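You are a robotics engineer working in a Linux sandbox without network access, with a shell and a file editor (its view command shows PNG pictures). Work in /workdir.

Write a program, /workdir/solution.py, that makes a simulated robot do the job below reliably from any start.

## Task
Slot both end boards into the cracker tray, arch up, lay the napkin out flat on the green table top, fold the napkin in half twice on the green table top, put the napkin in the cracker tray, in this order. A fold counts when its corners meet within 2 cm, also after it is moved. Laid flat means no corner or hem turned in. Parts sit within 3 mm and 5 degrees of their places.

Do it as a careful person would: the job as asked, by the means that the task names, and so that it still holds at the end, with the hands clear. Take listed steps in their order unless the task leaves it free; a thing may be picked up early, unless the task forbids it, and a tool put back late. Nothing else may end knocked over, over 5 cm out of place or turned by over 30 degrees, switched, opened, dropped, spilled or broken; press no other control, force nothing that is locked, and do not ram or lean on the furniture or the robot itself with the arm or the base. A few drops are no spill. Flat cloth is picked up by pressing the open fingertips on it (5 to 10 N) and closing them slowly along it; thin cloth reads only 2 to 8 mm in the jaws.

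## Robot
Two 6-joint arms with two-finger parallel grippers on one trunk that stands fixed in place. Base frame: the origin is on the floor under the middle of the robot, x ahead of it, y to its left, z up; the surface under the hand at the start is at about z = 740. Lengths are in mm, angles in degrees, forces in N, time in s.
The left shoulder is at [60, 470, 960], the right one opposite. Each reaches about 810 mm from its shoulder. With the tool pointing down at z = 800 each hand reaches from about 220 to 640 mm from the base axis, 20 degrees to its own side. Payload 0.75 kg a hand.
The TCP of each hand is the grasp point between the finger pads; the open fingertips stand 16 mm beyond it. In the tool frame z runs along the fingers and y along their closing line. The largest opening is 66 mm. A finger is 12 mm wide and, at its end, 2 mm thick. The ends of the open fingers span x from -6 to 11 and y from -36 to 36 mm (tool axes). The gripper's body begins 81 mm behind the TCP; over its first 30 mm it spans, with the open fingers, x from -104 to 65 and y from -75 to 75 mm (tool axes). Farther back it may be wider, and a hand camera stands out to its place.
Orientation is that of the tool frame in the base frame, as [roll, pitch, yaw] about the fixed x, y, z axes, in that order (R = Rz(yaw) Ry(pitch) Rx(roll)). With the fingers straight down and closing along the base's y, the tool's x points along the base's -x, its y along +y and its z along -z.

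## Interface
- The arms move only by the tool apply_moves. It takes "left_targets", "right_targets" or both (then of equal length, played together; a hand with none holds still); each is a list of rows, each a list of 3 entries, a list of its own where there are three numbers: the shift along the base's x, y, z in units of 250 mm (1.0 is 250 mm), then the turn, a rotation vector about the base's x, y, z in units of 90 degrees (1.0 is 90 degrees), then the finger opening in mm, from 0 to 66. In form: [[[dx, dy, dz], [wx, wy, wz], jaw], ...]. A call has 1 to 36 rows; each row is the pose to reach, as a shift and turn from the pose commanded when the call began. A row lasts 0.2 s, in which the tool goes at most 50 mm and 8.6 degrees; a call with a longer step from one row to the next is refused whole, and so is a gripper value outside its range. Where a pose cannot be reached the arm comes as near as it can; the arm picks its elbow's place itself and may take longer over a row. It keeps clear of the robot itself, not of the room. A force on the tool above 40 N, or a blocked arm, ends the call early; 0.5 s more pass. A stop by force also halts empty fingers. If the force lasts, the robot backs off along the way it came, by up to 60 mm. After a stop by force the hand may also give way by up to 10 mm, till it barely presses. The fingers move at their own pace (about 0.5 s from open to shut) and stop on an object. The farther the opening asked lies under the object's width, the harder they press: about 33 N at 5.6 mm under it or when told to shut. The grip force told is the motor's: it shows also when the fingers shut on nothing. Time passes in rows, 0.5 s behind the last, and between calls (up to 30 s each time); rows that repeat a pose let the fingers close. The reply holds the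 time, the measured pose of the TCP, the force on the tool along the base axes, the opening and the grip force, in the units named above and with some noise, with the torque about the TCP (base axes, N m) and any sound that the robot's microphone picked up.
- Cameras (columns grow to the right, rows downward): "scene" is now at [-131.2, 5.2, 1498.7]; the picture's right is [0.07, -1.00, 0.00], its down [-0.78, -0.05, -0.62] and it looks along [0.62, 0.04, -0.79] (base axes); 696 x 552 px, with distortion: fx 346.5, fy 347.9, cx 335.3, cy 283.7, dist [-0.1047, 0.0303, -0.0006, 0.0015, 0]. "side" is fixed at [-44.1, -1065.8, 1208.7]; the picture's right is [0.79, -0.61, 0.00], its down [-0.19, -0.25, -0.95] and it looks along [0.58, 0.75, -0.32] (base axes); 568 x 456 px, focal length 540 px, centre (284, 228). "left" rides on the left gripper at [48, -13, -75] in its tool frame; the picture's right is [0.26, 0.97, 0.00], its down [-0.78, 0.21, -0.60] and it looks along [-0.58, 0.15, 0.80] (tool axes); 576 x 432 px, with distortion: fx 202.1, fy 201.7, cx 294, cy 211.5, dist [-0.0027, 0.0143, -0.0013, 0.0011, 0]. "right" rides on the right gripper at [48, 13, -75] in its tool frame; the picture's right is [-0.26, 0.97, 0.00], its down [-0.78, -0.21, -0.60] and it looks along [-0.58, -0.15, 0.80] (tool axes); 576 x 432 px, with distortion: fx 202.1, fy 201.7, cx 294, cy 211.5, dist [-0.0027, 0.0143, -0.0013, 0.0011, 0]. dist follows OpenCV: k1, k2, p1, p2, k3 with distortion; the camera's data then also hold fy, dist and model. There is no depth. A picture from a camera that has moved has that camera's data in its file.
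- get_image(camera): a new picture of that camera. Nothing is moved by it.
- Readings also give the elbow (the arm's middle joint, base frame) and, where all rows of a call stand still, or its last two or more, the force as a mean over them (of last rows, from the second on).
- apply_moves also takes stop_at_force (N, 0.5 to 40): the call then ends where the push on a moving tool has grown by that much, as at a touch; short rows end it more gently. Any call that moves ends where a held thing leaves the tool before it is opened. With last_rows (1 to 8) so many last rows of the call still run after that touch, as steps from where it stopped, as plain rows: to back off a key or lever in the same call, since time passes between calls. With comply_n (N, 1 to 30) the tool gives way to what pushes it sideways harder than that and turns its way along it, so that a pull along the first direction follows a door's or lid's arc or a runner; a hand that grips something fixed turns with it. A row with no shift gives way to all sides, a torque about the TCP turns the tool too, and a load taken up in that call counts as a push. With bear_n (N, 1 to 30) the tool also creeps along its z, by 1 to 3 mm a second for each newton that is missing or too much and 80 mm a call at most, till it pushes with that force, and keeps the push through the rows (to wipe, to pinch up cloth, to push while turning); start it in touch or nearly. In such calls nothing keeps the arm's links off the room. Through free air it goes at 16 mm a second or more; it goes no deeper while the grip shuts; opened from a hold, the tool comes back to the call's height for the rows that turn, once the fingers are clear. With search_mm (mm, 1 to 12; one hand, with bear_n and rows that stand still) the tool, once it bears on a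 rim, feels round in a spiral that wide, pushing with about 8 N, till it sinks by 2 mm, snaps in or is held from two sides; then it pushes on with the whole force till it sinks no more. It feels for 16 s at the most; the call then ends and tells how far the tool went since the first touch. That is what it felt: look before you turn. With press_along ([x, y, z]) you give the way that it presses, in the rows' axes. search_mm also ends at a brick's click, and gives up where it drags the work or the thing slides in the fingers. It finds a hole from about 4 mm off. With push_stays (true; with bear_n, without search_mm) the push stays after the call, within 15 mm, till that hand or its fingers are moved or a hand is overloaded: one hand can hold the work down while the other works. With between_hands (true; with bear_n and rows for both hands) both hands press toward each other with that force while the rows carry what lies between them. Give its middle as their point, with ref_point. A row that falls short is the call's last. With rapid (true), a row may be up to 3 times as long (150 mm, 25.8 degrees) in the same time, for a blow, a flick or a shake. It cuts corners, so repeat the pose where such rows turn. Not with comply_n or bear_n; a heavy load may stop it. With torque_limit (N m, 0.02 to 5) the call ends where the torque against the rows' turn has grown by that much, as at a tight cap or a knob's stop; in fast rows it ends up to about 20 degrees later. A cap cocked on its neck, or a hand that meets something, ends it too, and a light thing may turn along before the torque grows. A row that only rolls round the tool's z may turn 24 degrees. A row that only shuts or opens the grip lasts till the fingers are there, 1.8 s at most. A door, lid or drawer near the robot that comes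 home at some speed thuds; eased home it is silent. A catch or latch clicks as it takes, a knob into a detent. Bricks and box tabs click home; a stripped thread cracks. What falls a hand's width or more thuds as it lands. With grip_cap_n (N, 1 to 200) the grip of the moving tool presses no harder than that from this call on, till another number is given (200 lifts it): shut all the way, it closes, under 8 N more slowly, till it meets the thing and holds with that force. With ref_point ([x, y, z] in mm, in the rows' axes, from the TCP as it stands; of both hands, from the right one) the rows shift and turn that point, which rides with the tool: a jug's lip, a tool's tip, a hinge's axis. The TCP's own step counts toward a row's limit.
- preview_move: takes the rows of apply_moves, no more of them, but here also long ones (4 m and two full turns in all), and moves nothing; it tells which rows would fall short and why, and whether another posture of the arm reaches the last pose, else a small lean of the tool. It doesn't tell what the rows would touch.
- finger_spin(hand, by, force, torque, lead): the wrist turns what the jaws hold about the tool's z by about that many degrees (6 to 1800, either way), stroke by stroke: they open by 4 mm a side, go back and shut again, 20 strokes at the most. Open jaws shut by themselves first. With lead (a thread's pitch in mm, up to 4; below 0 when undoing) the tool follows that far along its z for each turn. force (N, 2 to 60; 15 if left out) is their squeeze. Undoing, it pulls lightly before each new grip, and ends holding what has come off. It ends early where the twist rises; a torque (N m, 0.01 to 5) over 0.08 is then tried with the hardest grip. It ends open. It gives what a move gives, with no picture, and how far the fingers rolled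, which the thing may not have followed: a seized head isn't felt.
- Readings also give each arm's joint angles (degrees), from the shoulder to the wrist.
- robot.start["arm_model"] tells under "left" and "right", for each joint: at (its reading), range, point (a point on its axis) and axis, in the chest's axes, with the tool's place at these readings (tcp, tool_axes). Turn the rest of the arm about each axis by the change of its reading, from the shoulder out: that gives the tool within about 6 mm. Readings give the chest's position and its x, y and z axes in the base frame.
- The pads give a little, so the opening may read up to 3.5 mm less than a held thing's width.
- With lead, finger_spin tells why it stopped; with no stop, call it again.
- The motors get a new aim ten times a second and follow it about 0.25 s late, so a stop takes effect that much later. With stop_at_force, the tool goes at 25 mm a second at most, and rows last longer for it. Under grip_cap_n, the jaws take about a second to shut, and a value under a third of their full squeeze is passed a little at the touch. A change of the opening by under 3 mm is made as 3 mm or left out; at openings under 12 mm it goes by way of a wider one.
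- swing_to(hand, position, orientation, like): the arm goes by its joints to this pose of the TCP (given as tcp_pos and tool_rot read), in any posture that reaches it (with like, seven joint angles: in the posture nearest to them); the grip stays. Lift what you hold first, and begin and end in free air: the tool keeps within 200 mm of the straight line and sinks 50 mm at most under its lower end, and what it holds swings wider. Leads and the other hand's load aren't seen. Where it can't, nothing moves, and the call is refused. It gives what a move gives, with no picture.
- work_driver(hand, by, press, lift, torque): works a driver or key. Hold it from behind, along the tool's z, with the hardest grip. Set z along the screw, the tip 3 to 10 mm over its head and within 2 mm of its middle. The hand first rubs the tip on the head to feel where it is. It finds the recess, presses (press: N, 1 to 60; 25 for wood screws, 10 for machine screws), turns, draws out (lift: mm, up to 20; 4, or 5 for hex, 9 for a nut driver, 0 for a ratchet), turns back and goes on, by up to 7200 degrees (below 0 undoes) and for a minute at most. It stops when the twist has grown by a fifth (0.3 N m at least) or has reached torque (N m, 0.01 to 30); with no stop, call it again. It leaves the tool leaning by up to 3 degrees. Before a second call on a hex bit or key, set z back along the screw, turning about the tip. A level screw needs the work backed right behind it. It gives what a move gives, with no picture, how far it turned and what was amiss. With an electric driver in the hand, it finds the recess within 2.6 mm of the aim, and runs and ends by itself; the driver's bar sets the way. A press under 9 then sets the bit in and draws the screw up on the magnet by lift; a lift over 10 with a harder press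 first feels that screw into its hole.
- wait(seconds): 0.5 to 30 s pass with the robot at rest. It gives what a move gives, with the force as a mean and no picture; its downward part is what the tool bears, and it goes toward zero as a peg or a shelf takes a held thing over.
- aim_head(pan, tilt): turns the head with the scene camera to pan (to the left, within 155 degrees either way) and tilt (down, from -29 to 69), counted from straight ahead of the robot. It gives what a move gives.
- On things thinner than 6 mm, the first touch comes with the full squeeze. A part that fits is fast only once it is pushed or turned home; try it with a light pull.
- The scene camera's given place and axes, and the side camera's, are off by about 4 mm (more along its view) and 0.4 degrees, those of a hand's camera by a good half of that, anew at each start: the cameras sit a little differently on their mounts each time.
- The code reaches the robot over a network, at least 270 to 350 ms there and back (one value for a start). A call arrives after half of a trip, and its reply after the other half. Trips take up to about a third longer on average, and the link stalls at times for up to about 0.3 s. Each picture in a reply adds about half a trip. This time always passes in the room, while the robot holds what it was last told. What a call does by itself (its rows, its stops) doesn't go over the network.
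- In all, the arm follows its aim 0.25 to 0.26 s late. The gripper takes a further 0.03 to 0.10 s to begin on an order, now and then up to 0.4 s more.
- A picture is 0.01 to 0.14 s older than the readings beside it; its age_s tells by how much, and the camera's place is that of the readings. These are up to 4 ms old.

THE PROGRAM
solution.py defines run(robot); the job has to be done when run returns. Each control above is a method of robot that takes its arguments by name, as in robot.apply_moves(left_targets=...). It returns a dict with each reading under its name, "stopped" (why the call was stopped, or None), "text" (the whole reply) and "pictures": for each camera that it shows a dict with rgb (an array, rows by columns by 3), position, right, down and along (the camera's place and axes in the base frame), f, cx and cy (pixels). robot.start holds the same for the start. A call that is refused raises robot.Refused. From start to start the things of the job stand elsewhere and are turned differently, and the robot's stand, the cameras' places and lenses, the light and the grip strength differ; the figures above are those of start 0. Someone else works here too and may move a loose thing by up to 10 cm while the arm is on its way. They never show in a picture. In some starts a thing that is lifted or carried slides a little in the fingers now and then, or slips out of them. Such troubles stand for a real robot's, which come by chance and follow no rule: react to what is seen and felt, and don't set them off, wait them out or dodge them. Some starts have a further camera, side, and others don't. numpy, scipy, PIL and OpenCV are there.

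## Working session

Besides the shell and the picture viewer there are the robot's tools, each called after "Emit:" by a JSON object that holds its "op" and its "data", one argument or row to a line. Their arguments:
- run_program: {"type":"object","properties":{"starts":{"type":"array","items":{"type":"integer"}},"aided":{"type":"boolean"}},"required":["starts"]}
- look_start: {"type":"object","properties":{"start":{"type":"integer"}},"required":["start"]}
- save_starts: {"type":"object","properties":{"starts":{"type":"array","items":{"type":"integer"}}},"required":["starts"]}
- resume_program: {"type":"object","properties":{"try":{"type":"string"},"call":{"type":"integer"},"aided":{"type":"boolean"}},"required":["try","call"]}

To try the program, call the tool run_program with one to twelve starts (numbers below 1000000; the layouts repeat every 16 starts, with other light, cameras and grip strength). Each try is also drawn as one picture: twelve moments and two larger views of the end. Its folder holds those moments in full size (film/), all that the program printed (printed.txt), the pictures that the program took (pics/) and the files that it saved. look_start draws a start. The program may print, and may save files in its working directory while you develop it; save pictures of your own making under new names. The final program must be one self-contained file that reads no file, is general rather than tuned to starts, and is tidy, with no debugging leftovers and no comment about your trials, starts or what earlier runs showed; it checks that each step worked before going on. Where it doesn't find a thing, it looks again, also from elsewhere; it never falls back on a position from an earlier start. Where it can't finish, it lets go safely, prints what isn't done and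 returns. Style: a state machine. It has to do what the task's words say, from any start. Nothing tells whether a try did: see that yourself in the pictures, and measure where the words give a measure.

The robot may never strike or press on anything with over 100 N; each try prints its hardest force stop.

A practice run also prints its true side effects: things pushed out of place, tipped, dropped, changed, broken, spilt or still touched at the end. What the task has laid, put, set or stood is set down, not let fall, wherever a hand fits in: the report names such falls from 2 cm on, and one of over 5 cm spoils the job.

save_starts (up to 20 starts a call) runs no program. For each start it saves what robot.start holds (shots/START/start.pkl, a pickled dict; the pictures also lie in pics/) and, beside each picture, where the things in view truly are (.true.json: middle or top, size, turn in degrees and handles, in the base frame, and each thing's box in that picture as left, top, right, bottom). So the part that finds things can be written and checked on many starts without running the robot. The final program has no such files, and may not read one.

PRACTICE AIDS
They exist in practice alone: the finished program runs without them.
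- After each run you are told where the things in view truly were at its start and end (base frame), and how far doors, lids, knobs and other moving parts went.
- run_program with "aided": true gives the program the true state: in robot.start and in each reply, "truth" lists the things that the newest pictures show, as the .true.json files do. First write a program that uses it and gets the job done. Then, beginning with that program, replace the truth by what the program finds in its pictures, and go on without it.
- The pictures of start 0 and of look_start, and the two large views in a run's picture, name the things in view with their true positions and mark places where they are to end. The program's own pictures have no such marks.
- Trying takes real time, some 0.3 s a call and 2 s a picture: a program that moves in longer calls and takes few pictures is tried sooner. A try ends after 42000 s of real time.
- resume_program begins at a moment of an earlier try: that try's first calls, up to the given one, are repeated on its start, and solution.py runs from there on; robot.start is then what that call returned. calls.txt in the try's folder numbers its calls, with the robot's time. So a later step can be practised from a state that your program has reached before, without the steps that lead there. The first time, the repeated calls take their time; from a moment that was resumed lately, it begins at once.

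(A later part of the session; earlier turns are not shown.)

```bash
cd /workdir; cat src/e_reach.py src/g_cloth.py
```

```text
# ---------------------------------------------------------------- the table at one look, and where the hands can go

PLATFORM_X, PLATFORM_TOP, NEAREST_TOUCH, LOW_THINGS = 176.0, 828.0, 230.0, 68.0
DOWN = [0.0, 0.0, -1.0]
PINCH_GAP, STROKE_GAP = 46.0, 12.0


def tip_pose(point, yaw, lean=0.0, toward=None):
    """Like tool_pose, for the point between the fingertips."""
    return tool_pose(point, yaw, lean, toward) @ pose([-PAD_X, 0, -TIP])


def touch_pose(point, yaw, lean, toward, gap):
    """Like tool_pose, for the lowest part of the fingertips."""
    T = tool_pose((0, 0, 0), yaw, lean, toward)
    return shifted(T, point - touch_of(T, gap))


def touch_of(T, gap=0.0):
    ends = apply(T, box([-1.0, 9.4], [-gap / 2, gap / 2], [TIP]))
    return ends[ends[:, 2] < ends[:, 2].min() + 0.3].mean(axis=0)


def tip_of(T):
    return apply(T, [PAD_X, 0, TIP])


def tilt_of(T):
    """By how many degrees the fingertip on the tool's +y side stands higher than the other."""
    return math.degrees(math.asin(T[2, 1]))


def about_tips(T, swing):
    """The pose turned about its fingertips by a rotation vector."""
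    return pose(tip_of(T) + turn(swing) @ (T[:3, 3] - tip_of(T)), turn(swing) @ T[:3, :3])


def tipped(T, angle):
    """The pose with its tilt grown by this angle."""
    return about_tips(T, unit(np.cross(T[:3, 1], UP)) * angle)


def hand_points(gap):
    """Points on the outside of the hand behind the fingertips, in the tool's axes."""
    half, carriers = gap / 2, min(gap / 2 + 56, 75)
    return np.vstack([box([-8, 16], [-half - 11, half + 11], [-5]), box([-17, 23], [-half - 24, half + 24], [-30]),
                      box([-25, 31], [-carriers, 0, carriers], [-48]), box([70], [-25, 0, 25], [-72, -110]),
                      box([-35, 15, 62], [-76, -38, 0, 38, 76], [-78, -110]),
                      box([-106, -70], [-35, 0, 35], [-92, -130, -170, -215])])


def depth_in(mask):
    """For each cell, how many cells it lies inside the mask; below 0 outside."""
    return ndimage.distance_transform_edt(mask) - ndimage.distance_transform_edt(~mask)


def cloth_mask(shot, chart, z, allowed):
    """The chart's cells that the gingham covers: its yellow checks and what is not green round them."""
    pixels = chart.pixels(shot, z)
    red, yellow, light = (shot.sample(image, pixels) for image in (shot.red, shot.yellow, shot.light))
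    other = (red > 0.095) & (red < 0.42) & (light * np.exp(red) > 0.8) & shot.clear(pixels) & allowed
    checks = other & (yellow > 0.3)
    pale = other & (red < 0.24) & (light > 0.7)
    near = 18 / chart.cell
    other = grown(grown(other, 2), -2)
    parts = patches(grown(checks & grown(pale, near), 1.9 * near) & grown(other, -2))
    if not parts:
        return None
    core = max(parts, key=lambda part: np.sum(part & checks))
    if np.sum(core & checks) * chart.cell ** 2 < 250:
        return None
    return ndimage.binary_fill_holes(grown(core, 3) & other)


class Table:
    """The table top in a picture of the scene camera: the napkin, the free space and the height of all else."""

    def __init__(self, shot, tray):
        self.chart = chart = Chart((60, 960), (-760, 760), 2.0)
        green, top = table_region(shot, chart)
        pixels = chart.pixels(shot, TABLE_Z)
        light, self.yellow = shot.sample(shot.light, pixels), shot.sample(shot.yellow, pixels)
        self.red = shot.sample(shot.rgb[..., 0], pixels) / shot.table_rgb[0]
        lit = (green & (light > 0.8)).sum(axis=1)
        self.near = chart.x[np.argmax(lit > 0.45 * np.maximum(green.sum(axis=1), 200)), 0]
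        top &= chart.x >= self.near
        rim = apply(tray, box([-127, 127], [-130, 130], [0, 45]))
        beside = ~chart.polygon(np.vstack([rim, shot.on_level(shot.pixels(rim))]))
        self.cloth = cloth_mask(shot, chart, TABLE_Z + 1, grown(top, 12) & beside)
        free = green | ~shot.clear(pixels) | (False if self.cloth is None else grown(self.cloth, 4))
        free = grown(grown(free, 4), -4) & beside & top
        front = (chart.x < self.near + 8) & (chart.y < chart.y[top].max() - 10)
        self.berth = chart.cell * depth_in(free | front & beside)
        depth = chart.cell * ndimage.distance_transform_edt(~(free | front))
        paper = grown(grown(~free & (self.yellow < -0.09) & (light > 0.85), -3), 24)
        height = np.where(paper | ~top, np.minimum(3.3 * depth, 280), np.minimum(8 * depth, LOW_THINGS))
        height[~beside] = LOW_THINGS
        height[chart.polygon(apply(tray, box([-112, 112], [-107, 107], [0])))] = TRAY_FLOOR
        height[chart.x < PLATFORM_X] = PLATFORM_TOP - TABLE_Z
        self.height = TABLE_Z + ndimage.maximum_filter(height, 7)

    def at(self, image, points):
        cells = np.clip(self.chart.cells(points).round().astype(int), 0, np.array(image.shape) - 1)
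        return image[cells[..., 0], cells[..., 1]]

    def admits(self, T, gap):
        """Whether a hand at this pose keeps clear of the table and of what stands on it."""
        points = apply(T, hand_points(gap))
        return np.all(points[:, 2] > self.at(self.height, points) + 4)

    def crowding(self, points, margin, front):
        """By how many mm each set of points comes too near to other things, and reaches over this front line."""
        return (np.maximum(margin - self.at(self.berth, points).min(axis=-1), 0),
                np.maximum(front - points[..., 0].min(axis=-1), 0))

    def bears(self, arm, T, gap):
        """The arm's slack for setting the fingertips down in this pose; below 0 if it cannot."""
        if tip_of(T)[0] < max(NEAREST_TOUCH, self.near + 4):
            return -1.0
        slack = min(arm.slack(T), arm.slack(shifted(T, UP * 45))) - 3
        return slack if slack < 0 or self.admits(T, gap) else -1.0

    def stances(self, arm, point, along, gap=PINCH_GAP):
        """(cost, pose) for both open fingertips on the table about a point, closing along a bearing."""
        found = []
        for yaw, lean in itertools.product((along + 90, along - 90), range(-45, 46, 5)):
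            T = touch_pose(np.array([point[0], point[1], TABLE_Z]), yaw, lean, yaw, gap)
            slack = self.bears(arm, T, gap)
            if slack > 0:
                found.append(((lean / 25) ** 2 + effort(arm, T, slack), T))
        return found

    def holds(self, arm, point, yaw, aim, last, twist):
        """(cost, pose) for the shut fingertips at a point in the air, best pointing along aim, coming from the last pose."""
        found, outward = [], bearing(np.asarray(point) - SHOULDER[arm.name])
        roll, low, upright = arm.joints(last)[5], point[2] < TABLE_Z + 25, aim[2] < -0.99
        leans = [(0, 0, 0)] + [(0, lean, outward + side) for lean in range(8, 81, 8)
                               for side in (0, -35, 35, -70, 70, -120, 120, 180) if abs(side) < 60 or lean < 40]
        if upright:
            leans += [(off, lean, yaw + off + side) for lean in range(6, 49, 6) for side in (0, 180)
                      for off in ({0, -twist, twist, -twist / 2, twist / 2} if low else (0,))]
        else:
            leans += [(0, lean, bearing(aim) + side) for lean in range(10, 51, 8) for side in (0, -20, 20)]
        for off, lean, toward in leans:
            T = tip_pose(point, yaw + off, lean, toward)
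            slack = arm.slack(T)
            if slack > 4 and abs(arm.joints(T)[5] - roll) < 120 and self.admits(T, PINCH_GAP if low and upright else 12):
                found.append((math.degrees(math.acos(min(T[:3, 2] @ aim, 1))) / 30 + abs(off) / 40 + apart(T, last)[1] / 60
                              + max(14 - slack, 0) / 4 + 2 * (low and upright and askew(T)), T))
        return found

    def carry(self, start, stations, twist=0.0):
        """Paths of poses from the start poses through stations (per arm: fingertip point, yaw and aim), or None."""
        paths, last = {arm: [] for arm in start}, start
        for station in stations:
            found = best_together({arm: self.holds(arm, *station[arm], last[arm], twist) for arm in start}, 12)
            if found is None or any(arm.slack(blend(last[arm], T, part)) < 1
                                    for arm, T in found[1].items() for part in (0.25, 0.5, 0.75)):
                return None
            last = found[1]
            for arm, T in last.items():
                paths[arm].append(T)
        return paths

    def strokes(self, arm, start, end):
        """(cost, first pose) for fingertips that slide over the table from one point to another."""
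        found = []
        outward = bearing(max(start - SHOULDER[arm.name], end - SHOULDER[arm.name], key=np.linalg.norm))
        for off, lean, side in itertools.product((0, -40, 40, -80, 80), range(0, 55, 9), (0, -45, 45, 180)):
            first = touch_pose(start, outward + 180 + off, lean, outward + side, STROKE_GAP)
            slack = self.bears(arm, shifted(first, end - start), STROKE_GAP) if lean or not side else -1.0
            for part in (0, 0.5):
                slack = slack if slack < 0 else min(slack, self.bears(arm, shifted(first, part * (end - start)), STROKE_GAP))
            if slack > 0:
                found.append(((lean / 25) ** 2 + (off / 90) ** 2 + max(11 - slack, 0) / 6, first))
        return found


def effort(arm, T, slack):
    """A cost for a pose near the end of the arm's reach or of its wrist's roll."""
    return max(11 - slack, 0) / 6 + (max(abs(arm.joints(T)[5]) - 100, 0) / 50) ** 2


def askew(T):
    return abs(tilt_of(T)) > 0.6


def hands_apart(poses, gap):
    if len(poses) < 2:
        return True
    wrists = [apply(T, box([0], [0], [-115, -145, -175, -WRIST_TO_TCP])) for T in poses]
    bodies = [apply(T, hand_points(gap)) for T in poses]
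    return math.dist(wrists[0][-1], wrists[1][-1]) > 185 and all(spatial.distance.cdist(a, b).min() > least for a, b, least in (
        (*bodies, 34), (wrists[0], bodies[1], 63), (wrists[1], bodies[0], 63)))


def best_together(options, gap):
    """The cheapest (cost, pose per arm) of each arm's options with which the hands keep apart, or None."""
    lists = [sorted(found, key=lambda option: option[0])[:24] for found in options.values()]
    for choice in sorted(itertools.product(*lists), key=lambda choice: sum(option[0] for option in choice)):
        if hands_apart([option[1] for option in choice], gap):
            return sum(option[0] for option in choice), {arm: option[1] for arm, option in zip(options, choice)}
    return None


# ---------------------------------------------------------------- the napkin as the scene camera shows it

SIDE, CHECK_PERIOD = 340.0, 29.4


class Cloth:
    """The napkin's outline on the table, the four straight sides that fit it best, and the run of its checks."""

    def __init__(self, table):
        self.chart = table.chart
        self.outline = self.find_outline(table)
        mask = np.zeros(table.cloth.shape, np.uint8)
        mask = cv2.fillPoly(mask, [np.round(self.chart.cells(self.outline)[:, ::-1] * 16).astype(np.int32)], 1, shift=4) > 0
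        self.points = self.chart.place(np.argwhere(mask))
        self.share = cv2.contourArea(self.outline[:, :2].astype(np.float32)) / SIDE ** 2
        self.middle = self.points.mean(axis=0)
        self.depth = self.chart.cell * (depth_in(mask) - np.where(mask, 1, 0))
        self.hull = np.sort(spatial.ConvexHull(self.outline[:, :2]).vertices)
        self.grain = self.find_grain(table.yellow, mask)
        self.corners, self.ragged = self.fit_sides()
        self.lengths = np.linalg.norm(np.roll(self.corners, -1, axis=0) - self.corners, axis=1)
        self.blunt = spatial.distance.cdist(self.corners, self.outline).min(axis=1)
        self.peaks = self.outline[(self.outline @ (self.corners - np.roll(self.corners, 2, axis=0)).T).argmax(axis=0)]
        self.skew = np.linalg.norm(self.corners[0] - self.corners[2]) - np.linalg.norm(self.corners[1] - self.corners[3])

    def find_outline(self, table):
        """Points round the cloth, counter-clockwise, where the picture's red falls off most steeply."""
        contour = max(cv2.findContours(table.cloth.astype(np.uint8), cv2.RETR_LIST, cv2.CHAIN_APPROX_NONE)[0], key=len)
        contour = contour[:, 0, ::-1].copy()
        rough = self.chart.place(contour if cv2.contourArea(contour, oriented=True) > 0 else contour[::-1])
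        rough = ndimage.gaussian_filter1d(rough, 1.0, axis=0, mode="wrap")
        outward = np.cross(ndimage.gaussian_filter1d(rough, 2.0, axis=0, order=1, mode="wrap"), UP)
        outward /= np.linalg.norm(outward, axis=1, keepdims=True) + 1e-9
        steps = np.arange(-8.0, 4.1)
        red = self.chart.value(table.red, (rough[:, None] + steps[:, None] * outward[:, None]).reshape(-1, 3))
        fall = np.maximum(-np.diff(red.reshape(len(rough), -1), axis=1), 0) ** 2 + 1e-5
        fall = ndimage.gaussian_filter1d(fall, 1.0, axis=0, mode="wrap")
        return rough + outward * (fall @ (steps[1:] - 0.5) / fall.sum(axis=1))[:, None]

    def find_grain(self, yellow, mask):
        """Per cell a complex number: its angle is four times the checks' bearing, its size (to 1) how plain they are."""
        window = ndimage.find_objects(mask.astype(np.uint8))[0]
        inside, x, y = grown(mask, -1)[window], self.chart.x[window], self.chart.y[window]

        def mean(image):
            return cv2.GaussianBlur((image * inside).astype(np.float32), (0, 0), 17 / self.chart.cell)

        weight = mean(1.0) + 1e-3
        signal, grain = yellow[window] - mean(yellow[window]) / weight, np.zeros(mask.shape, complex)
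        for angle in range(0, 180, 10):
            phase = 2 * math.pi / CHECK_PERIOD * (x * heading(angle)[0] + y * heading(angle)[1])
            power = mean(signal * np.cos(phase)) ** 2 + mean(signal * np.sin(phase)) ** 2
            grain[window] += power * np.exp(4j * math.radians(angle))
        grain[window] /= weight * mean(signal ** 2) + 1e-6
        return grain

    def fit_sides(self):
        """Corners (counter-clockwise from near right), and how far the outline strays from the side after each."""
        yaw = wrap(cv2.minAreaRect(self.outline[self.hull, :2].astype(np.float32))[2], 90)
        normals = np.array([heading(yaw - 90 + 90 * k) for k in range(4)])
        behind = (self.outline @ normals.T).max(axis=0) - self.outline @ normals.T
        lines, ragged = [], []
        for k, normal in enumerate(normals):
            along = np.cross(UP, normal)
            points = self.outline[behind.argmin(axis=1) == k]
            if len(points) < 8:
                points = self.outline[np.argsort(behind[:, k])[:8]]
            u, v = points @ along, points @ normal
            slope, level = 0.0, np.percentile(v, 70)
            for scale in (12, 6, 3, 2):
                slope, level = np.polyfit(u, v, 1, w=1 / (1 + ((v - slope * u - level) / scale) ** 2))
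            slope = np.clip(slope, -0.6, 0.6)
            lines.append(np.r_[(normal - slope * along)[:2], level])
            ragged.append(np.percentile(np.abs(v - slope * u - level), 97))
        lines = np.array(lines)
        corners = [np.linalg.solve(lines[[k - 1, k], :2], lines[[k - 1, k], 2]) for k in range(4)]
        return np.c_[corners, np.full(4, TABLE_Z)], np.array(ragged)

    @property
    def nearly_open(self):
        return self.share > 0.8 and self.lengths.min() > 260 and self.blunt.max() < 45

    def flaws(self, front):
        """How far the napkin is from lying flat and square behind this front line; under 1 it does."""
        return max((SIDE - self.lengths.min()) / 8, self.blunt.max() / 10, self.ragged.max() / 8, abs(self.skew) / 14,
                   (1 - self.share) / 0.03, (front + 8 - self.outline[:, 0].min()) / 4)

    def tips(self):
        """Indices of the outline's points at which its convex hull turns."""
        kept = self.hull
        while len(kept) > 3:
            before, here, after = (self.outline[np.roll(kept, step)] for step in (1, 0, -1))
            areas = np.cross(here - before, after - here)[:, 2]
            if np.min(areas / np.linalg.norm(after - before, axis=1)) > 6:
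                break
            kept = np.delete(kept, np.argmin(areas / np.linalg.norm(after - before, axis=1)))
        return kept

    def edges(self, leading):
        """(cost, start, end) of stretches of the outline, counter-clockwise; the more like a whole hem, the cheaper."""
        found = []
        for i, j in itertools.permutations(self.tips(), 2):
            a, b = self.outline[i], self.outline[j]
            length, along = np.linalg.norm(b - a), unit(b - a)
            outward = np.cross(along, UP)
            off = (np.roll(self.outline, -i, axis=0)[:(j - i) % len(self.outline) + 1] - a) @ outward
            if not 140 < length < 420 or off.max() > 50:
                continue
            strip = a + np.linspace(0.1, 0.9, 12)[:, None] * (b - a) - 16 * outward
            turned = (self.grain * np.exp(-4j * math.radians(bearing(along)))).real
            beyond = np.mean(np.abs((self.points[::7] - (a + b) / 2) @ along) > length / 2 + 10)
            found.append((abs(length - SIDE) / (20 if self.nearly_open else 45) + np.mean(np.maximum(off, -0.6 * off)) / 5 + 6 * beyond
                          + 2.5 * (1 - min(self.chart.value(turned, strip).mean(), 1)) + 2 * max(outward @ leading, 0), a, b))
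        return sorted(found, key=lambda edge: edge[0])

    def spot(self, target, along, gap, margin):
        """The point nearest the target at which both open fingertips stand this far inside the outline."""
        steps = np.arange(-90, 91, 2.0)
        points = (target + np.stack(np.meshgrid(steps, steps, [0.0]), axis=-1)).reshape(-1, 3)
        depth = [self.chart.value(self.depth, points + part * gap / 2 * heading(along)) for part in (-1, 0, 1)]
        points = points[np.min(depth, axis=0) >= margin]
        return points[np.linalg.norm(points - target, axis=1).argmin()] if len(points) else None


def find_hem(shot, point, outward):
    """How far beyond a point on the cloth's level its edge lies, and by what angle that is turned; or None."""
    u, v = np.meshgrid(np.arange(-44, 45, 2.0), np.arange(-24, 24.1, 0.5), indexing="ij")
    along = np.cross(UP, outward)
    pixels = shot.pixels((point + u[..., None] * along + v[..., None] * outward).reshape(-1, 3)).reshape(*u.shape, 2)
    cloth = np.clip((shot.sample(shot.red, pixels) - 0.04) / 0.09, 0, 1)
    seen = shot.clear(pixels) & (shot.sample(shot.light, pixels) > 0.2)
    step = ndimage.correlate1d(cloth, np.array([1, 1, 1, 0, -1, -1, -1]) / 3, axis=1)
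    step = np.where(ndimage.minimum_filter1d(seen, 7, axis=1), step, 0)
    rows = np.flatnonzero(step.max(axis=1) > 0.5)
    if len(rows) < 8:
        return None
    u, v = u[rows, 0], v[0, step[rows].argmax(axis=1)]
    slope, level = 0.0, np.median(v)
    for scale in (3.0, 1.5, 1.0):
        slope, level = np.polyfit(u, v, 1, w=1 / (1 + ((v - slope * u - level) / scale) ** 2))
    return level, -math.degrees(math.atan(slope))
```

```bash
cd /workdir; cat src/h_plans.py
```

```text
# ---------------------------------------------------------------- plans for the napkin

CORNER_INSET, HEM_INSET, CREASE_INSET, STACK_INSET = 15.0, 13.0, 16.0, 21.0
LIP, LIP_INSET, UPPER_GAIN = 9.0, 3.5, 3.0
WHOLE_HANG, HALF_HANG, STACK_HANG, WHOLE_SPAN = 290.0, 155.0, 180.0, 298.0
DRAW_GAP, HEM_DRAW, HEM_LEAD = 36.0, 40.0, 35.0


class Lay:
    """A way to lay down cloth that hangs from the hands: they come down while they draw it along the table."""

    def __init__(self, end, line, way, run):
        self.end, self.line, self.way, self.run = np.array([end[0], end[1], TABLE_Z]), line, way, run
        self.across, self.travel = heading(line), heading(line + 90 * way)

    def rectangle(self, width, length):
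        """Points round the patch of table that reaches back from the hands' last place."""
        u, v = np.meshgrid(np.linspace(-length, 0, 13), np.linspace(-width / 2, width / 2, 13))
        rim = (np.abs(v) == width / 2) | (u == 0) | (u == -length)
        return self.end + u[rim, None] * self.travel + v[rim, None] * self.across

    def descent(self, length, low):
        """Marks (way still to go, height) for the point between the hands, from hanging free to this low one."""
        first, second = np.array([[self.run, length + 12], [self.run - 45, length - 18]])
        return [first, second, (second + low) / 2, low]

    def fold_course(self):
        return self.places(self.descent(HALF_HANG, (max(self.run - 1.3 * HALF_HANG - 30, 12), 15)) + [(0, 6)])

    def hem_course(self, length=WHOLE_HANG, lead=HEM_LEAD, draw=HEM_DRAW):
        """For cloth held near its leading end: the hands set it down short of its place and then draw it on."""
        return self.places(self.descent(length, (lead + draw - 4, 20)) + [(lead + draw, 3), (lead, 3)])

    def places(self, marks):
        return [self.end - back * self.travel + UP * height for back, height in marks]


class Pair:
    """Two hands that hold cloth between them, and how each is turned to the line from right to left."""

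    def __init__(self, poses, ease=2.0, flat=()):
        self.poses, self.ease, self.flat = poses, ease, flat
        left, right = (tip_of(T) for _, T in sorted(poses.items(), key=lambda item: item[0].name))
        self.middle, self.line, self.span = (left + right) / 2, bearing(left - right), np.linalg.norm((left - right)[:2])

    def station(self, middle, line=None):
        swing = 0.0 if line is None else wrap(line - self.line)
        half = heading(self.line + swing) * (self.span - self.ease) / 2
        return {arm: (middle + (half if arm.name == "left" else -half) + UP * arm.floor, tool_yaw(T) + swing,
                      rot_z(swing) @ T[:3, 2] if arm in self.flat else DOWN) for arm, T in self.poses.items()}

    def outward(self, arm):
        return heading(self.line) * (1 if arm.name == "left" else -1)


def strain(lay, span, height, lead=0.0):
    """A cost that grows as the hands get toward the end of their reach in a lay."""
    cost = 0.0
    for middle, easy in ((lay.end - lead * lay.travel, 640), (lay.end - lay.run * lay.travel, 770 - 0.15 * height)):
        for name, sign in (("left", 0.5), ("right", -0.5)):
            cost += (max(math.dist((middle + sign * span * lay.across)[:2], SHOULDER[name][:2]) - easy, 0) / 35) ** 2
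    return cost


def pinch_strain(name, point, ridge, gain=110):
    """A rough cost of an arm's reach for a pinch whose ridge runs in this direction, along which leaning gains so many mm."""
    x, y = (point - SHOULDER[name])[:2]
    along, across = abs(x * ridge[0] + y * ridge[1]), x * ridge[1] - y * ridge[0]
    return (max(math.hypot(max(along - gain, 0), across) - 550, 0) / 12) ** 2


def lays(table, width, length, lines, ways, runs, overhang):
    """(cost, lay) of the lays that leave cloth of this size on the free table; overhang is the mm that cost 1."""
    ends = np.stack(np.meshgrid(np.arange(230, 700, 10.0), np.arange(-130, 300, 12.0), [0.0]), axis=-1).reshape(-1, 1, 3)
    front = max(table.near, NEAREST_TOUCH - 12)
    for line, way in itertools.product(lines, ways):
        shape = Lay((0, 0), line, way, 0)
        near, over = table.crowding(ends + shape.rectangle(width, length), 12, front + 8)
        costs = near / 6 + over / overhang + table.crowding(ends + shape.rectangle(width, 1), 0, front + 20)[1]
        swept = [table.crowding(ends + shape.rectangle(width, run), 4, PLATFORM_X + 22) for run in runs]
        swept = np.array([(near + over) / 10 + (max(runs) - run) / 35 for (near, over), run in zip(swept, runs)])
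        costs = costs + swept.min(axis=0)
        for k in np.flatnonzero(costs < costs.min() + 6):
            yield costs[k], Lay(ends[k, 0], line, way, runs[swept[:, k].argmin()])


def lay_paths(table, pair, lay, course, lift=True, twist=0.0):
    """Paths that take held cloth to the start of a lay's course and along it, or None."""
    top = np.array([pair.middle[0], pair.middle[1], course[0][2]])
    stations = [pair.station(pair.middle + UP * 30), pair.station(top)] if lift else []
    stations.append(pair.station((top + course[0]) / 2 + UP * 15, pair.line + wrap(lay.line - pair.line) / 2))
    return table.carry(pair.poses, stations + [pair.station(place, lay.line) for place in course], twist)


def best_lay(table, pair, ranked, course_of, outlook=lambda lay: 0.0, lift=True, twist=0.0):
    """The best (cost, lay, paths) of the first few (cost, lay) that are unlike each other; outlook adds a cost."""
    plans, tried = [], []
    for cost, lay in sorted(ranked, key=lambda item: item[0]):
        if len(tried) >= 30 or plans and (len(tried) >= 8 or min(plan[0] for plan in plans) < cost + 0.6):
            break
        if any(np.linalg.norm(lay.end - other.end) + 100 * np.linalg.norm(lay.travel - other.travel) < 22 for other in tried):
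            continue
        tried.append(lay)
        ahead = outlook(lay)
        paths = ahead < np.inf and lay_paths(table, pair, lay, course_of(lay), lift, twist)
        if paths:
            plans.append((cost + ahead + 0.7 * sum(askew(path[-1]) for path in paths.values()), lay, paths))
    return min(plans, key=lambda plan: plan[0], default=None)


def free_middle(table):
    """The middle of the place where the napkin has most room to lie open within both arms' reach."""
    def cost(item):
        return item[0] + (np.linalg.norm(item[1].end - [400 + SIDE / 2, 50, TABLE_Z]) / 50) ** 2

    lay = min(lays(table, SIDE + 20, SIDE, [90], [-1], [SIDE], 6), key=cost)[1]
    return lay.end - SIDE / 2 * lay.travel


def openings(table, home, way, span):
    """(cost, lay) of the lays that spread the whole napkin, toward the robot (way 1) or away from it."""
    return [(cost + (np.linalg.norm(lay.end - SIDE / 2 * lay.travel - home) / 45) ** 2
             + ((lay.line - 90) / 25) ** 2 + strain(lay, span, WHOLE_HANG, HEM_LEAD), lay)
            for cost, lay in lays(table, SIDE + 10, SIDE, (70, 80, 90, 100, 110), [way], (360, 385, 410), 8)]


def hem_first(table, paths, travel):
    """The paths of a hem course with the fingers pointing ahead while they come down, so that the hem lands ahead."""
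    def pointing(arm, T):
        ahead = math.degrees(math.asin(T[:3, 2] @ travel))
        turned = (about_tips(T, np.cross(travel, UP) * max(lean - ahead, 0)) for lean in (26, 18, 10))
        return next((P for P in turned if arm.slack(P) > 3 and table.admits(P, 2)), T)

    return {arm: path[:-3] + [pointing(arm, T) for T in path[-3:-1]] + path[-2:] for arm, path in paths.items()}


def plan_opening(table, pair, home, way):
    """(lay, paths) that lay hanging cloth out open, in this way if it can be."""
    for way in (way, -way):
        plan = best_lay(table, pair, openings(table, home, way, pair.span), Lay.hem_course, lift=False, twist=36)
        if plan:
            return plan[1], hem_first(table, plan[2], plan[1].travel)
    raise Setback("there is no room to lay the napkin out")


def plan_lift(table, pair, home):
    """Paths that lift held cloth off the table, with the hands side by side over its free middle; or None."""
    top = np.array([min(home[0], 420), min(home[1], 90), TABLE_Z + SIDE + 30])
    swing = wrap(90 - pair.line)
    return table.carry(pair.poses, [pair.station(pair.middle + UP * 30)] + [
        pair.station(pair.middle + (top - pair.middle) * [part ** 2, part ** 2, part], pair.line + swing * part ** 2)
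        for part in (0.45, 0.75, 1.0)])


def edge_grasps(table, cloth, arms, a, b, margin):
    """(cost, poses) to pinch the cloth at both ends of a stretch of its outline, for either order of the hands."""
    ends, found = [], []
    for tip, along in ((a, unit(b - a)), (b, unit(a - b))):
        spots = [(cloth.spot(tip, bearing(along) + 90 + skew, PINCH_GAP, margin), skew) for skew in (0, -15, 15, -30, 30, -50, 50)]
        ends.append((tip, along, [(spot, skew) for spot, skew in spots if spot is not None]))
    for order in (ends, ends[::-1]):
        if order[0][1][1] < 0.3:
            found.append(best_together({arm: [
                (0.5 * cost + (abs(skew) / 25) ** 1.5 + max(np.linalg.norm(spot - tip) - 44, 0) / 15, T) for spot, skew in spots
                for cost, T in table.stances(arm, spot, bearing(along) + 90 + skew)]
                for arm, (tip, along, spots) in zip(arms, order)}, PINCH_GAP))
    return [grasp for grasp in found if grasp and Pair(grasp[1]).span > 110]


def plan_hang(table, cloth, arms, home, leading, margin):
    """(poses, way to lay) for the best edge to lift the napkin by; or None."""
    lay_cost = {way: min(cost for cost, _ in openings(table, home, way, WHOLE_SPAN)) for way in (1, -1)}
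    plans = []
    for cost, a, b in cloth.edges(leading)[:8]:
        if plans and cost > min(plan[0] for plan in plans) - 0.3:
            break
        for effort, poses in edge_grasps(table, cloth, arms, a, b, margin):
            pair = Pair(poses)
            way = 1 if np.cross(b - a, UP) @ heading(pair.line + 90) > 0 else -1
            if plan_lift(table, pair, home):
                plans.append((cost + 0.4 * effort + 0.15 * (lay_cost[way] - min(lay_cost.values())), poses, way))
    return min(plans, key=lambda plan: plan[0])[1:] if plans else None


def plan_drag(table, cloth, arms, goal):
    """{arm: (first pose, shift)} for a stroke that slides the napkin toward a goal by its foremost part; or None."""
    shift, options = goal - cloth.middle, []
    inner = cloth.points[table.chart.value(cloth.depth, cloth.points) > 16]
    for arm, ahead in itertools.product(arms, (200, 50, 0) if len(inner) else ()):
        start = inner[np.linalg.norm(inner - cloth.middle - ahead * unit(shift), axis=1).argmin()]
        for part in (1.0, 0.8, 0.6):
            found = table.strokes(arm, start, start + part * shift)
            options += [(cost + 10 * (1 - part) + (200 - ahead) / 150, {arm: (T, part * shift)}) for cost, T in found]
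            if found:
                break
    return min(options, key=lambda option: option[0])[1] if options else None


def hem_pull(table, cloth, arms, hem):
    """(cost, strokes) that pull a hem straight and out to where it belongs, or None."""
    a, b, c, d = np.roll(cloth.corners, -hem, axis=0)
    peaks, along = np.roll(cloth.peaks, -hem, axis=0)[:2], unit(b - a + c - d)
    outward = np.cross(along, UP)
    starts = [cloth.spot(peak, 0, 0, 13) for peak in peaks]
    goals = (c + d) / 2 + SIDE * outward + np.outer([-1, 1], along) * (SIDE / 2 + 3)
    least = np.max((peaks - goals) @ outward)
    for extra in (28, 18, 8, -4, -20, -40):
        ends = goals + outward * max(extra, least)
        shifts, found = ends - peaks, []
        if table.at(table.berth, ends).min() < 4 or ends[:, 0].min() < table.near + 4:
            continue
        for order in ([0, 1], [1, 0]):
            if unit(starts[order[0]] - starts[order[1]])[1] > -0.3:
                choice = best_together({arm: table.strokes(arm, starts[k], starts[k] + shifts[k])
                                        for arm, k in zip(arms, order)}, STROKE_GAP)
                if choice:
                    found.append((choice[0] + (28 - extra) / 10, {arm: (choice[1][arm], shifts[k]) for arm, k in zip(arms, order)}))
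        if found:
            return min(found, key=lambda option: option[0])
    return None


def plan_smoothing(table, cloth, arms, pulled):
    """(strokes, outward direction) for the hem that most needs pulling, given the directions pulled so far; or None."""
    plans = []
    for hem in range(4):
        a, b, c, d = np.roll(cloth.peaks, -hem, axis=0)
        outward = unit(a + b - c - d)
        pull = hem_pull(table, cloth, arms, hem)
        if pull and max(np.linalg.norm(shift) for _, shift in pull[1].values()) > 10:
            drawn = sum(shift @ outward for _, shift in pull[1].values())
            gain = (1.5 * max(SIDE - math.dist(a, b), 0) + cloth.ragged[hem] + 0.4 * abs(cloth.skew)
                    + 0.5 * min(max(2 * SIDE - math.dist(a, d) - math.dist(b, c), 0), 0.6 * drawn))
            plans.append((pull[0] - gain * 0.35 ** sum(outward @ old > 0.7 for old in pulled), pull[1], outward))
    return min(plans, key=lambda plan: plan[0])[1:] if plans else None


def fold_grasp(table, arms, ends, insets, skews=(0, -12, 12, -24, 24)):
    """The best (cost, poses) to pinch a fold line this far inside its two ends, or None."""
    found = []
    for order in ([0, 1], [1, 0]):
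        inward = unit(ends[order[1]] - ends[order[0]])
        if inward[1] < 0.3:
            found.append(best_together({arm: [(cost + (skew / 15) ** 2, T) for skew in skews for cost, T in table.stances(
                arm, ends[k] + sign * inward * (insets[k] + PINCH_GAP / 2 * math.sin(math.radians(abs(skew)))),
                bearing(inward) + 90 + skew)] for arm, k, sign in zip(arms, order, (1, -1))}, PINCH_GAP))
    return min(filter(None, found), key=lambda grasp: grasp[0], default=None)


def doubled_grasp(table, arms, hems, crease):
    """The best (cost, poses) to lift two layers by a fold line: at the crease, and by the lower layer's lip; or None."""
    found, inward = [], unit(crease - hems)
    along = bearing(inward) + 90
    for at_hems, at_crease in (arms, arms[::-1]):
        if inward[1] * (1 if at_hems.name == "left" else -1) < 0.35:
            options = {at_hems: [(cost, T) for cost, T in table.stances(at_hems, hems + inward * LIP_INSET, along)
                                 if 0.05 < -T[:3, 2] @ inward < 0.38],
                       at_crease: table.stances(at_crease, crease - inward * CREASE_INSET, along)}
            found.append(best_together({arm: options[arm] for arm in arms}, PINCH_GAP))
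    return min(filter(None, found), key=lambda grasp: grasp[0], default=None)


def stack_grasps(table, arm, corner, inward):
    """(cost, pose) to pinch the folded napkin at the corner where its four corners lie."""
    found, tip = [], corner + inward * math.sqrt(2) * STACK_INSET
    for skew in (0, -22, 22, -45, 45):
        point = tip + heading(bearing(inward) + skew) * PINCH_GAP / 2
        found += [(cost + abs(skew) / 25, T) for cost, T in table.stances(arm, point, bearing(inward) + skew)]
    return sorted(found, key=lambda option: option[0])


def next_fold(table, arms, lay, roughly):
    """The cost of pinching the napkin for its second fold after this lay."""
    crease, hems, inward = lay.end + 12 * lay.travel, lay.end - HALF_HANG * lay.travel, lay.travel
    if roughly:
        return min(pinch_strain(far, hems, inward, 50) + pinch_strain(near, crease, inward) + 10 * max(inward[0] + 0.4, 0)
                   + (max(350 - crease[0], 0) / 15) ** 2
                   for far, near, side in (("left", "right", 1), ("right", "left", -1)) if inward[1] * side < 0.35)
    grasp = doubled_grasp(table, arms, hems, crease)
    return 0.4 * grasp[0] if grasp else np.inf


def next_carry(table, arm, lay, side, roughly):
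    """The cost of pinching the napkin's four corners after this lay, with the first fold's hems to this side."""
    corner, inward = lay.end - HALF_HANG * lay.travel + side * lay.across * SIDE / 4, unit(lay.travel - side * lay.across)
    if roughly:
        return pinch_strain(arm.name, corner + 50 * inward, np.cross(inward, UP)) / 4
    grasps = stack_grasps(table, arm, corner, inward)
    return 0.4 * grasps[0][0] if grasps else np.inf


def plan_fold(table, arms, corners, open_side):
    """(grasp poses, lay, paths) that halve the napkin; open_side is where the hems of a first fold lie, or None."""
    middles, second = (corners + np.roll(corners, -1, axis=0)) / 2, open_side is not None
    choices = sorted((middles[[0, 2]], middles[[1, 3]]), key=lambda ends: np.linalg.norm(ends[0] - ends[1]))
    if second:
        grasps = [doubled_grasp(table, arms, *sorted(choices[0], key=lambda end: -end @ open_side))]
    else:
        grasps = [fold_grasp(table, arms, ends, (HEM_INSET, HEM_INSET)) for ends in choices]
    for _, poses in sorted(filter(None, grasps), key=lambda grasp: grasp[0]):
        pair = Pair(poses, ease=0.0)

        def outlook(lay, roughly=False):
            if second:
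                return next_carry(table, arms[1], lay, np.sign(open_side @ heading(pair.line)), roughly)
            return next_fold(table, arms, lay, roughly)

        lines = [line for line in pair.line + np.arange(-90, 91, 15) if -10 < wrap(line - 90) + 90 < 190]
        goal = np.array([400, 20, TABLE_Z] if second else [430, 75, TABLE_Z])
        ranked = [(cost + (np.linalg.norm(lay.end - 70 * lay.travel - goal) / 70) ** 2 + strain(lay, pair.span, HALF_HANG)
                   + (wrap(lay.line - pair.line) / 50) ** 2 + outlook(lay, True), lay)
                  for cost, lay in lays(table, pair.span + 30, HALF_HANG + 8, lines, (1, -1), (200, 225, 250), 1)]
        plan = best_lay(table, pair, ranked, Lay.fold_course, outlook)
        if plan:
            return poses, plan[1], plan[2]
    raise Setback("there is no way to fold the napkin where it lies")


def plan_stowing(table, arm, corner, inward, tray):
    """(grasp pose, lay, paths) that carry the folded napkin by a corner and lay it along a diagonal of the tray."""
    plans, high = [], TABLE_Z + LOW_THINGS + STACK_HANG + 50
    for cost, T in stack_grasps(table, arm, corner, inward)[:12:3]:
        start = tip_of(T)
        for diagonal in yaw_of(tray) + np.array([45, 135, 225, 315]):
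            lay = Lay(tray[:3, 3] + heading(diagonal) * (SIDE / 2 / math.sqrt(2) + 5), diagonal - 90, 1, SIDE / math.sqrt(2) + 24)
            course = [place + UP * TRAY_FLOOR for place in lay.hem_course(STACK_HANG, math.sqrt(2) * STACK_INSET + DRAW_GAP / 2, 22)]
            over = np.array([course[0][0], course[0][1], high])
            top = np.array([start[0], start[1], high]) + inward * 60
            swing = wrap(diagonal + 180 - bearing(inward))
            for swing in (swing, swing - 360 * np.sign(swing))[:1 + (abs(swing) > 120)]:
                marks = [(start + UP * 30, 0), (top, 0)] + [(top + part * (over - top), part) for part in (0.33, 0.67, 1)]
                paths = table.carry({arm: T}, [{arm: (place + UP * arm.floor, tool_yaw(T) + part * swing, DOWN)}
                                               for place, part in marks + [(place, 1) for place in course]], 20)
                if paths:
                    last = paths[arm][-1]
                    plans.append((cost + abs(swing) / 120 + 8 * (1 + last[2, 2]) + 2 * askew(last), T, lay, paths))
    if not plans:
        raise Setback("there is no way to take the napkin to the tray")
    _, T, lay, paths = min(plans, key=lambda plan: plan[0])
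    return T, lay, hem_first(table, paths, lay.travel)
```

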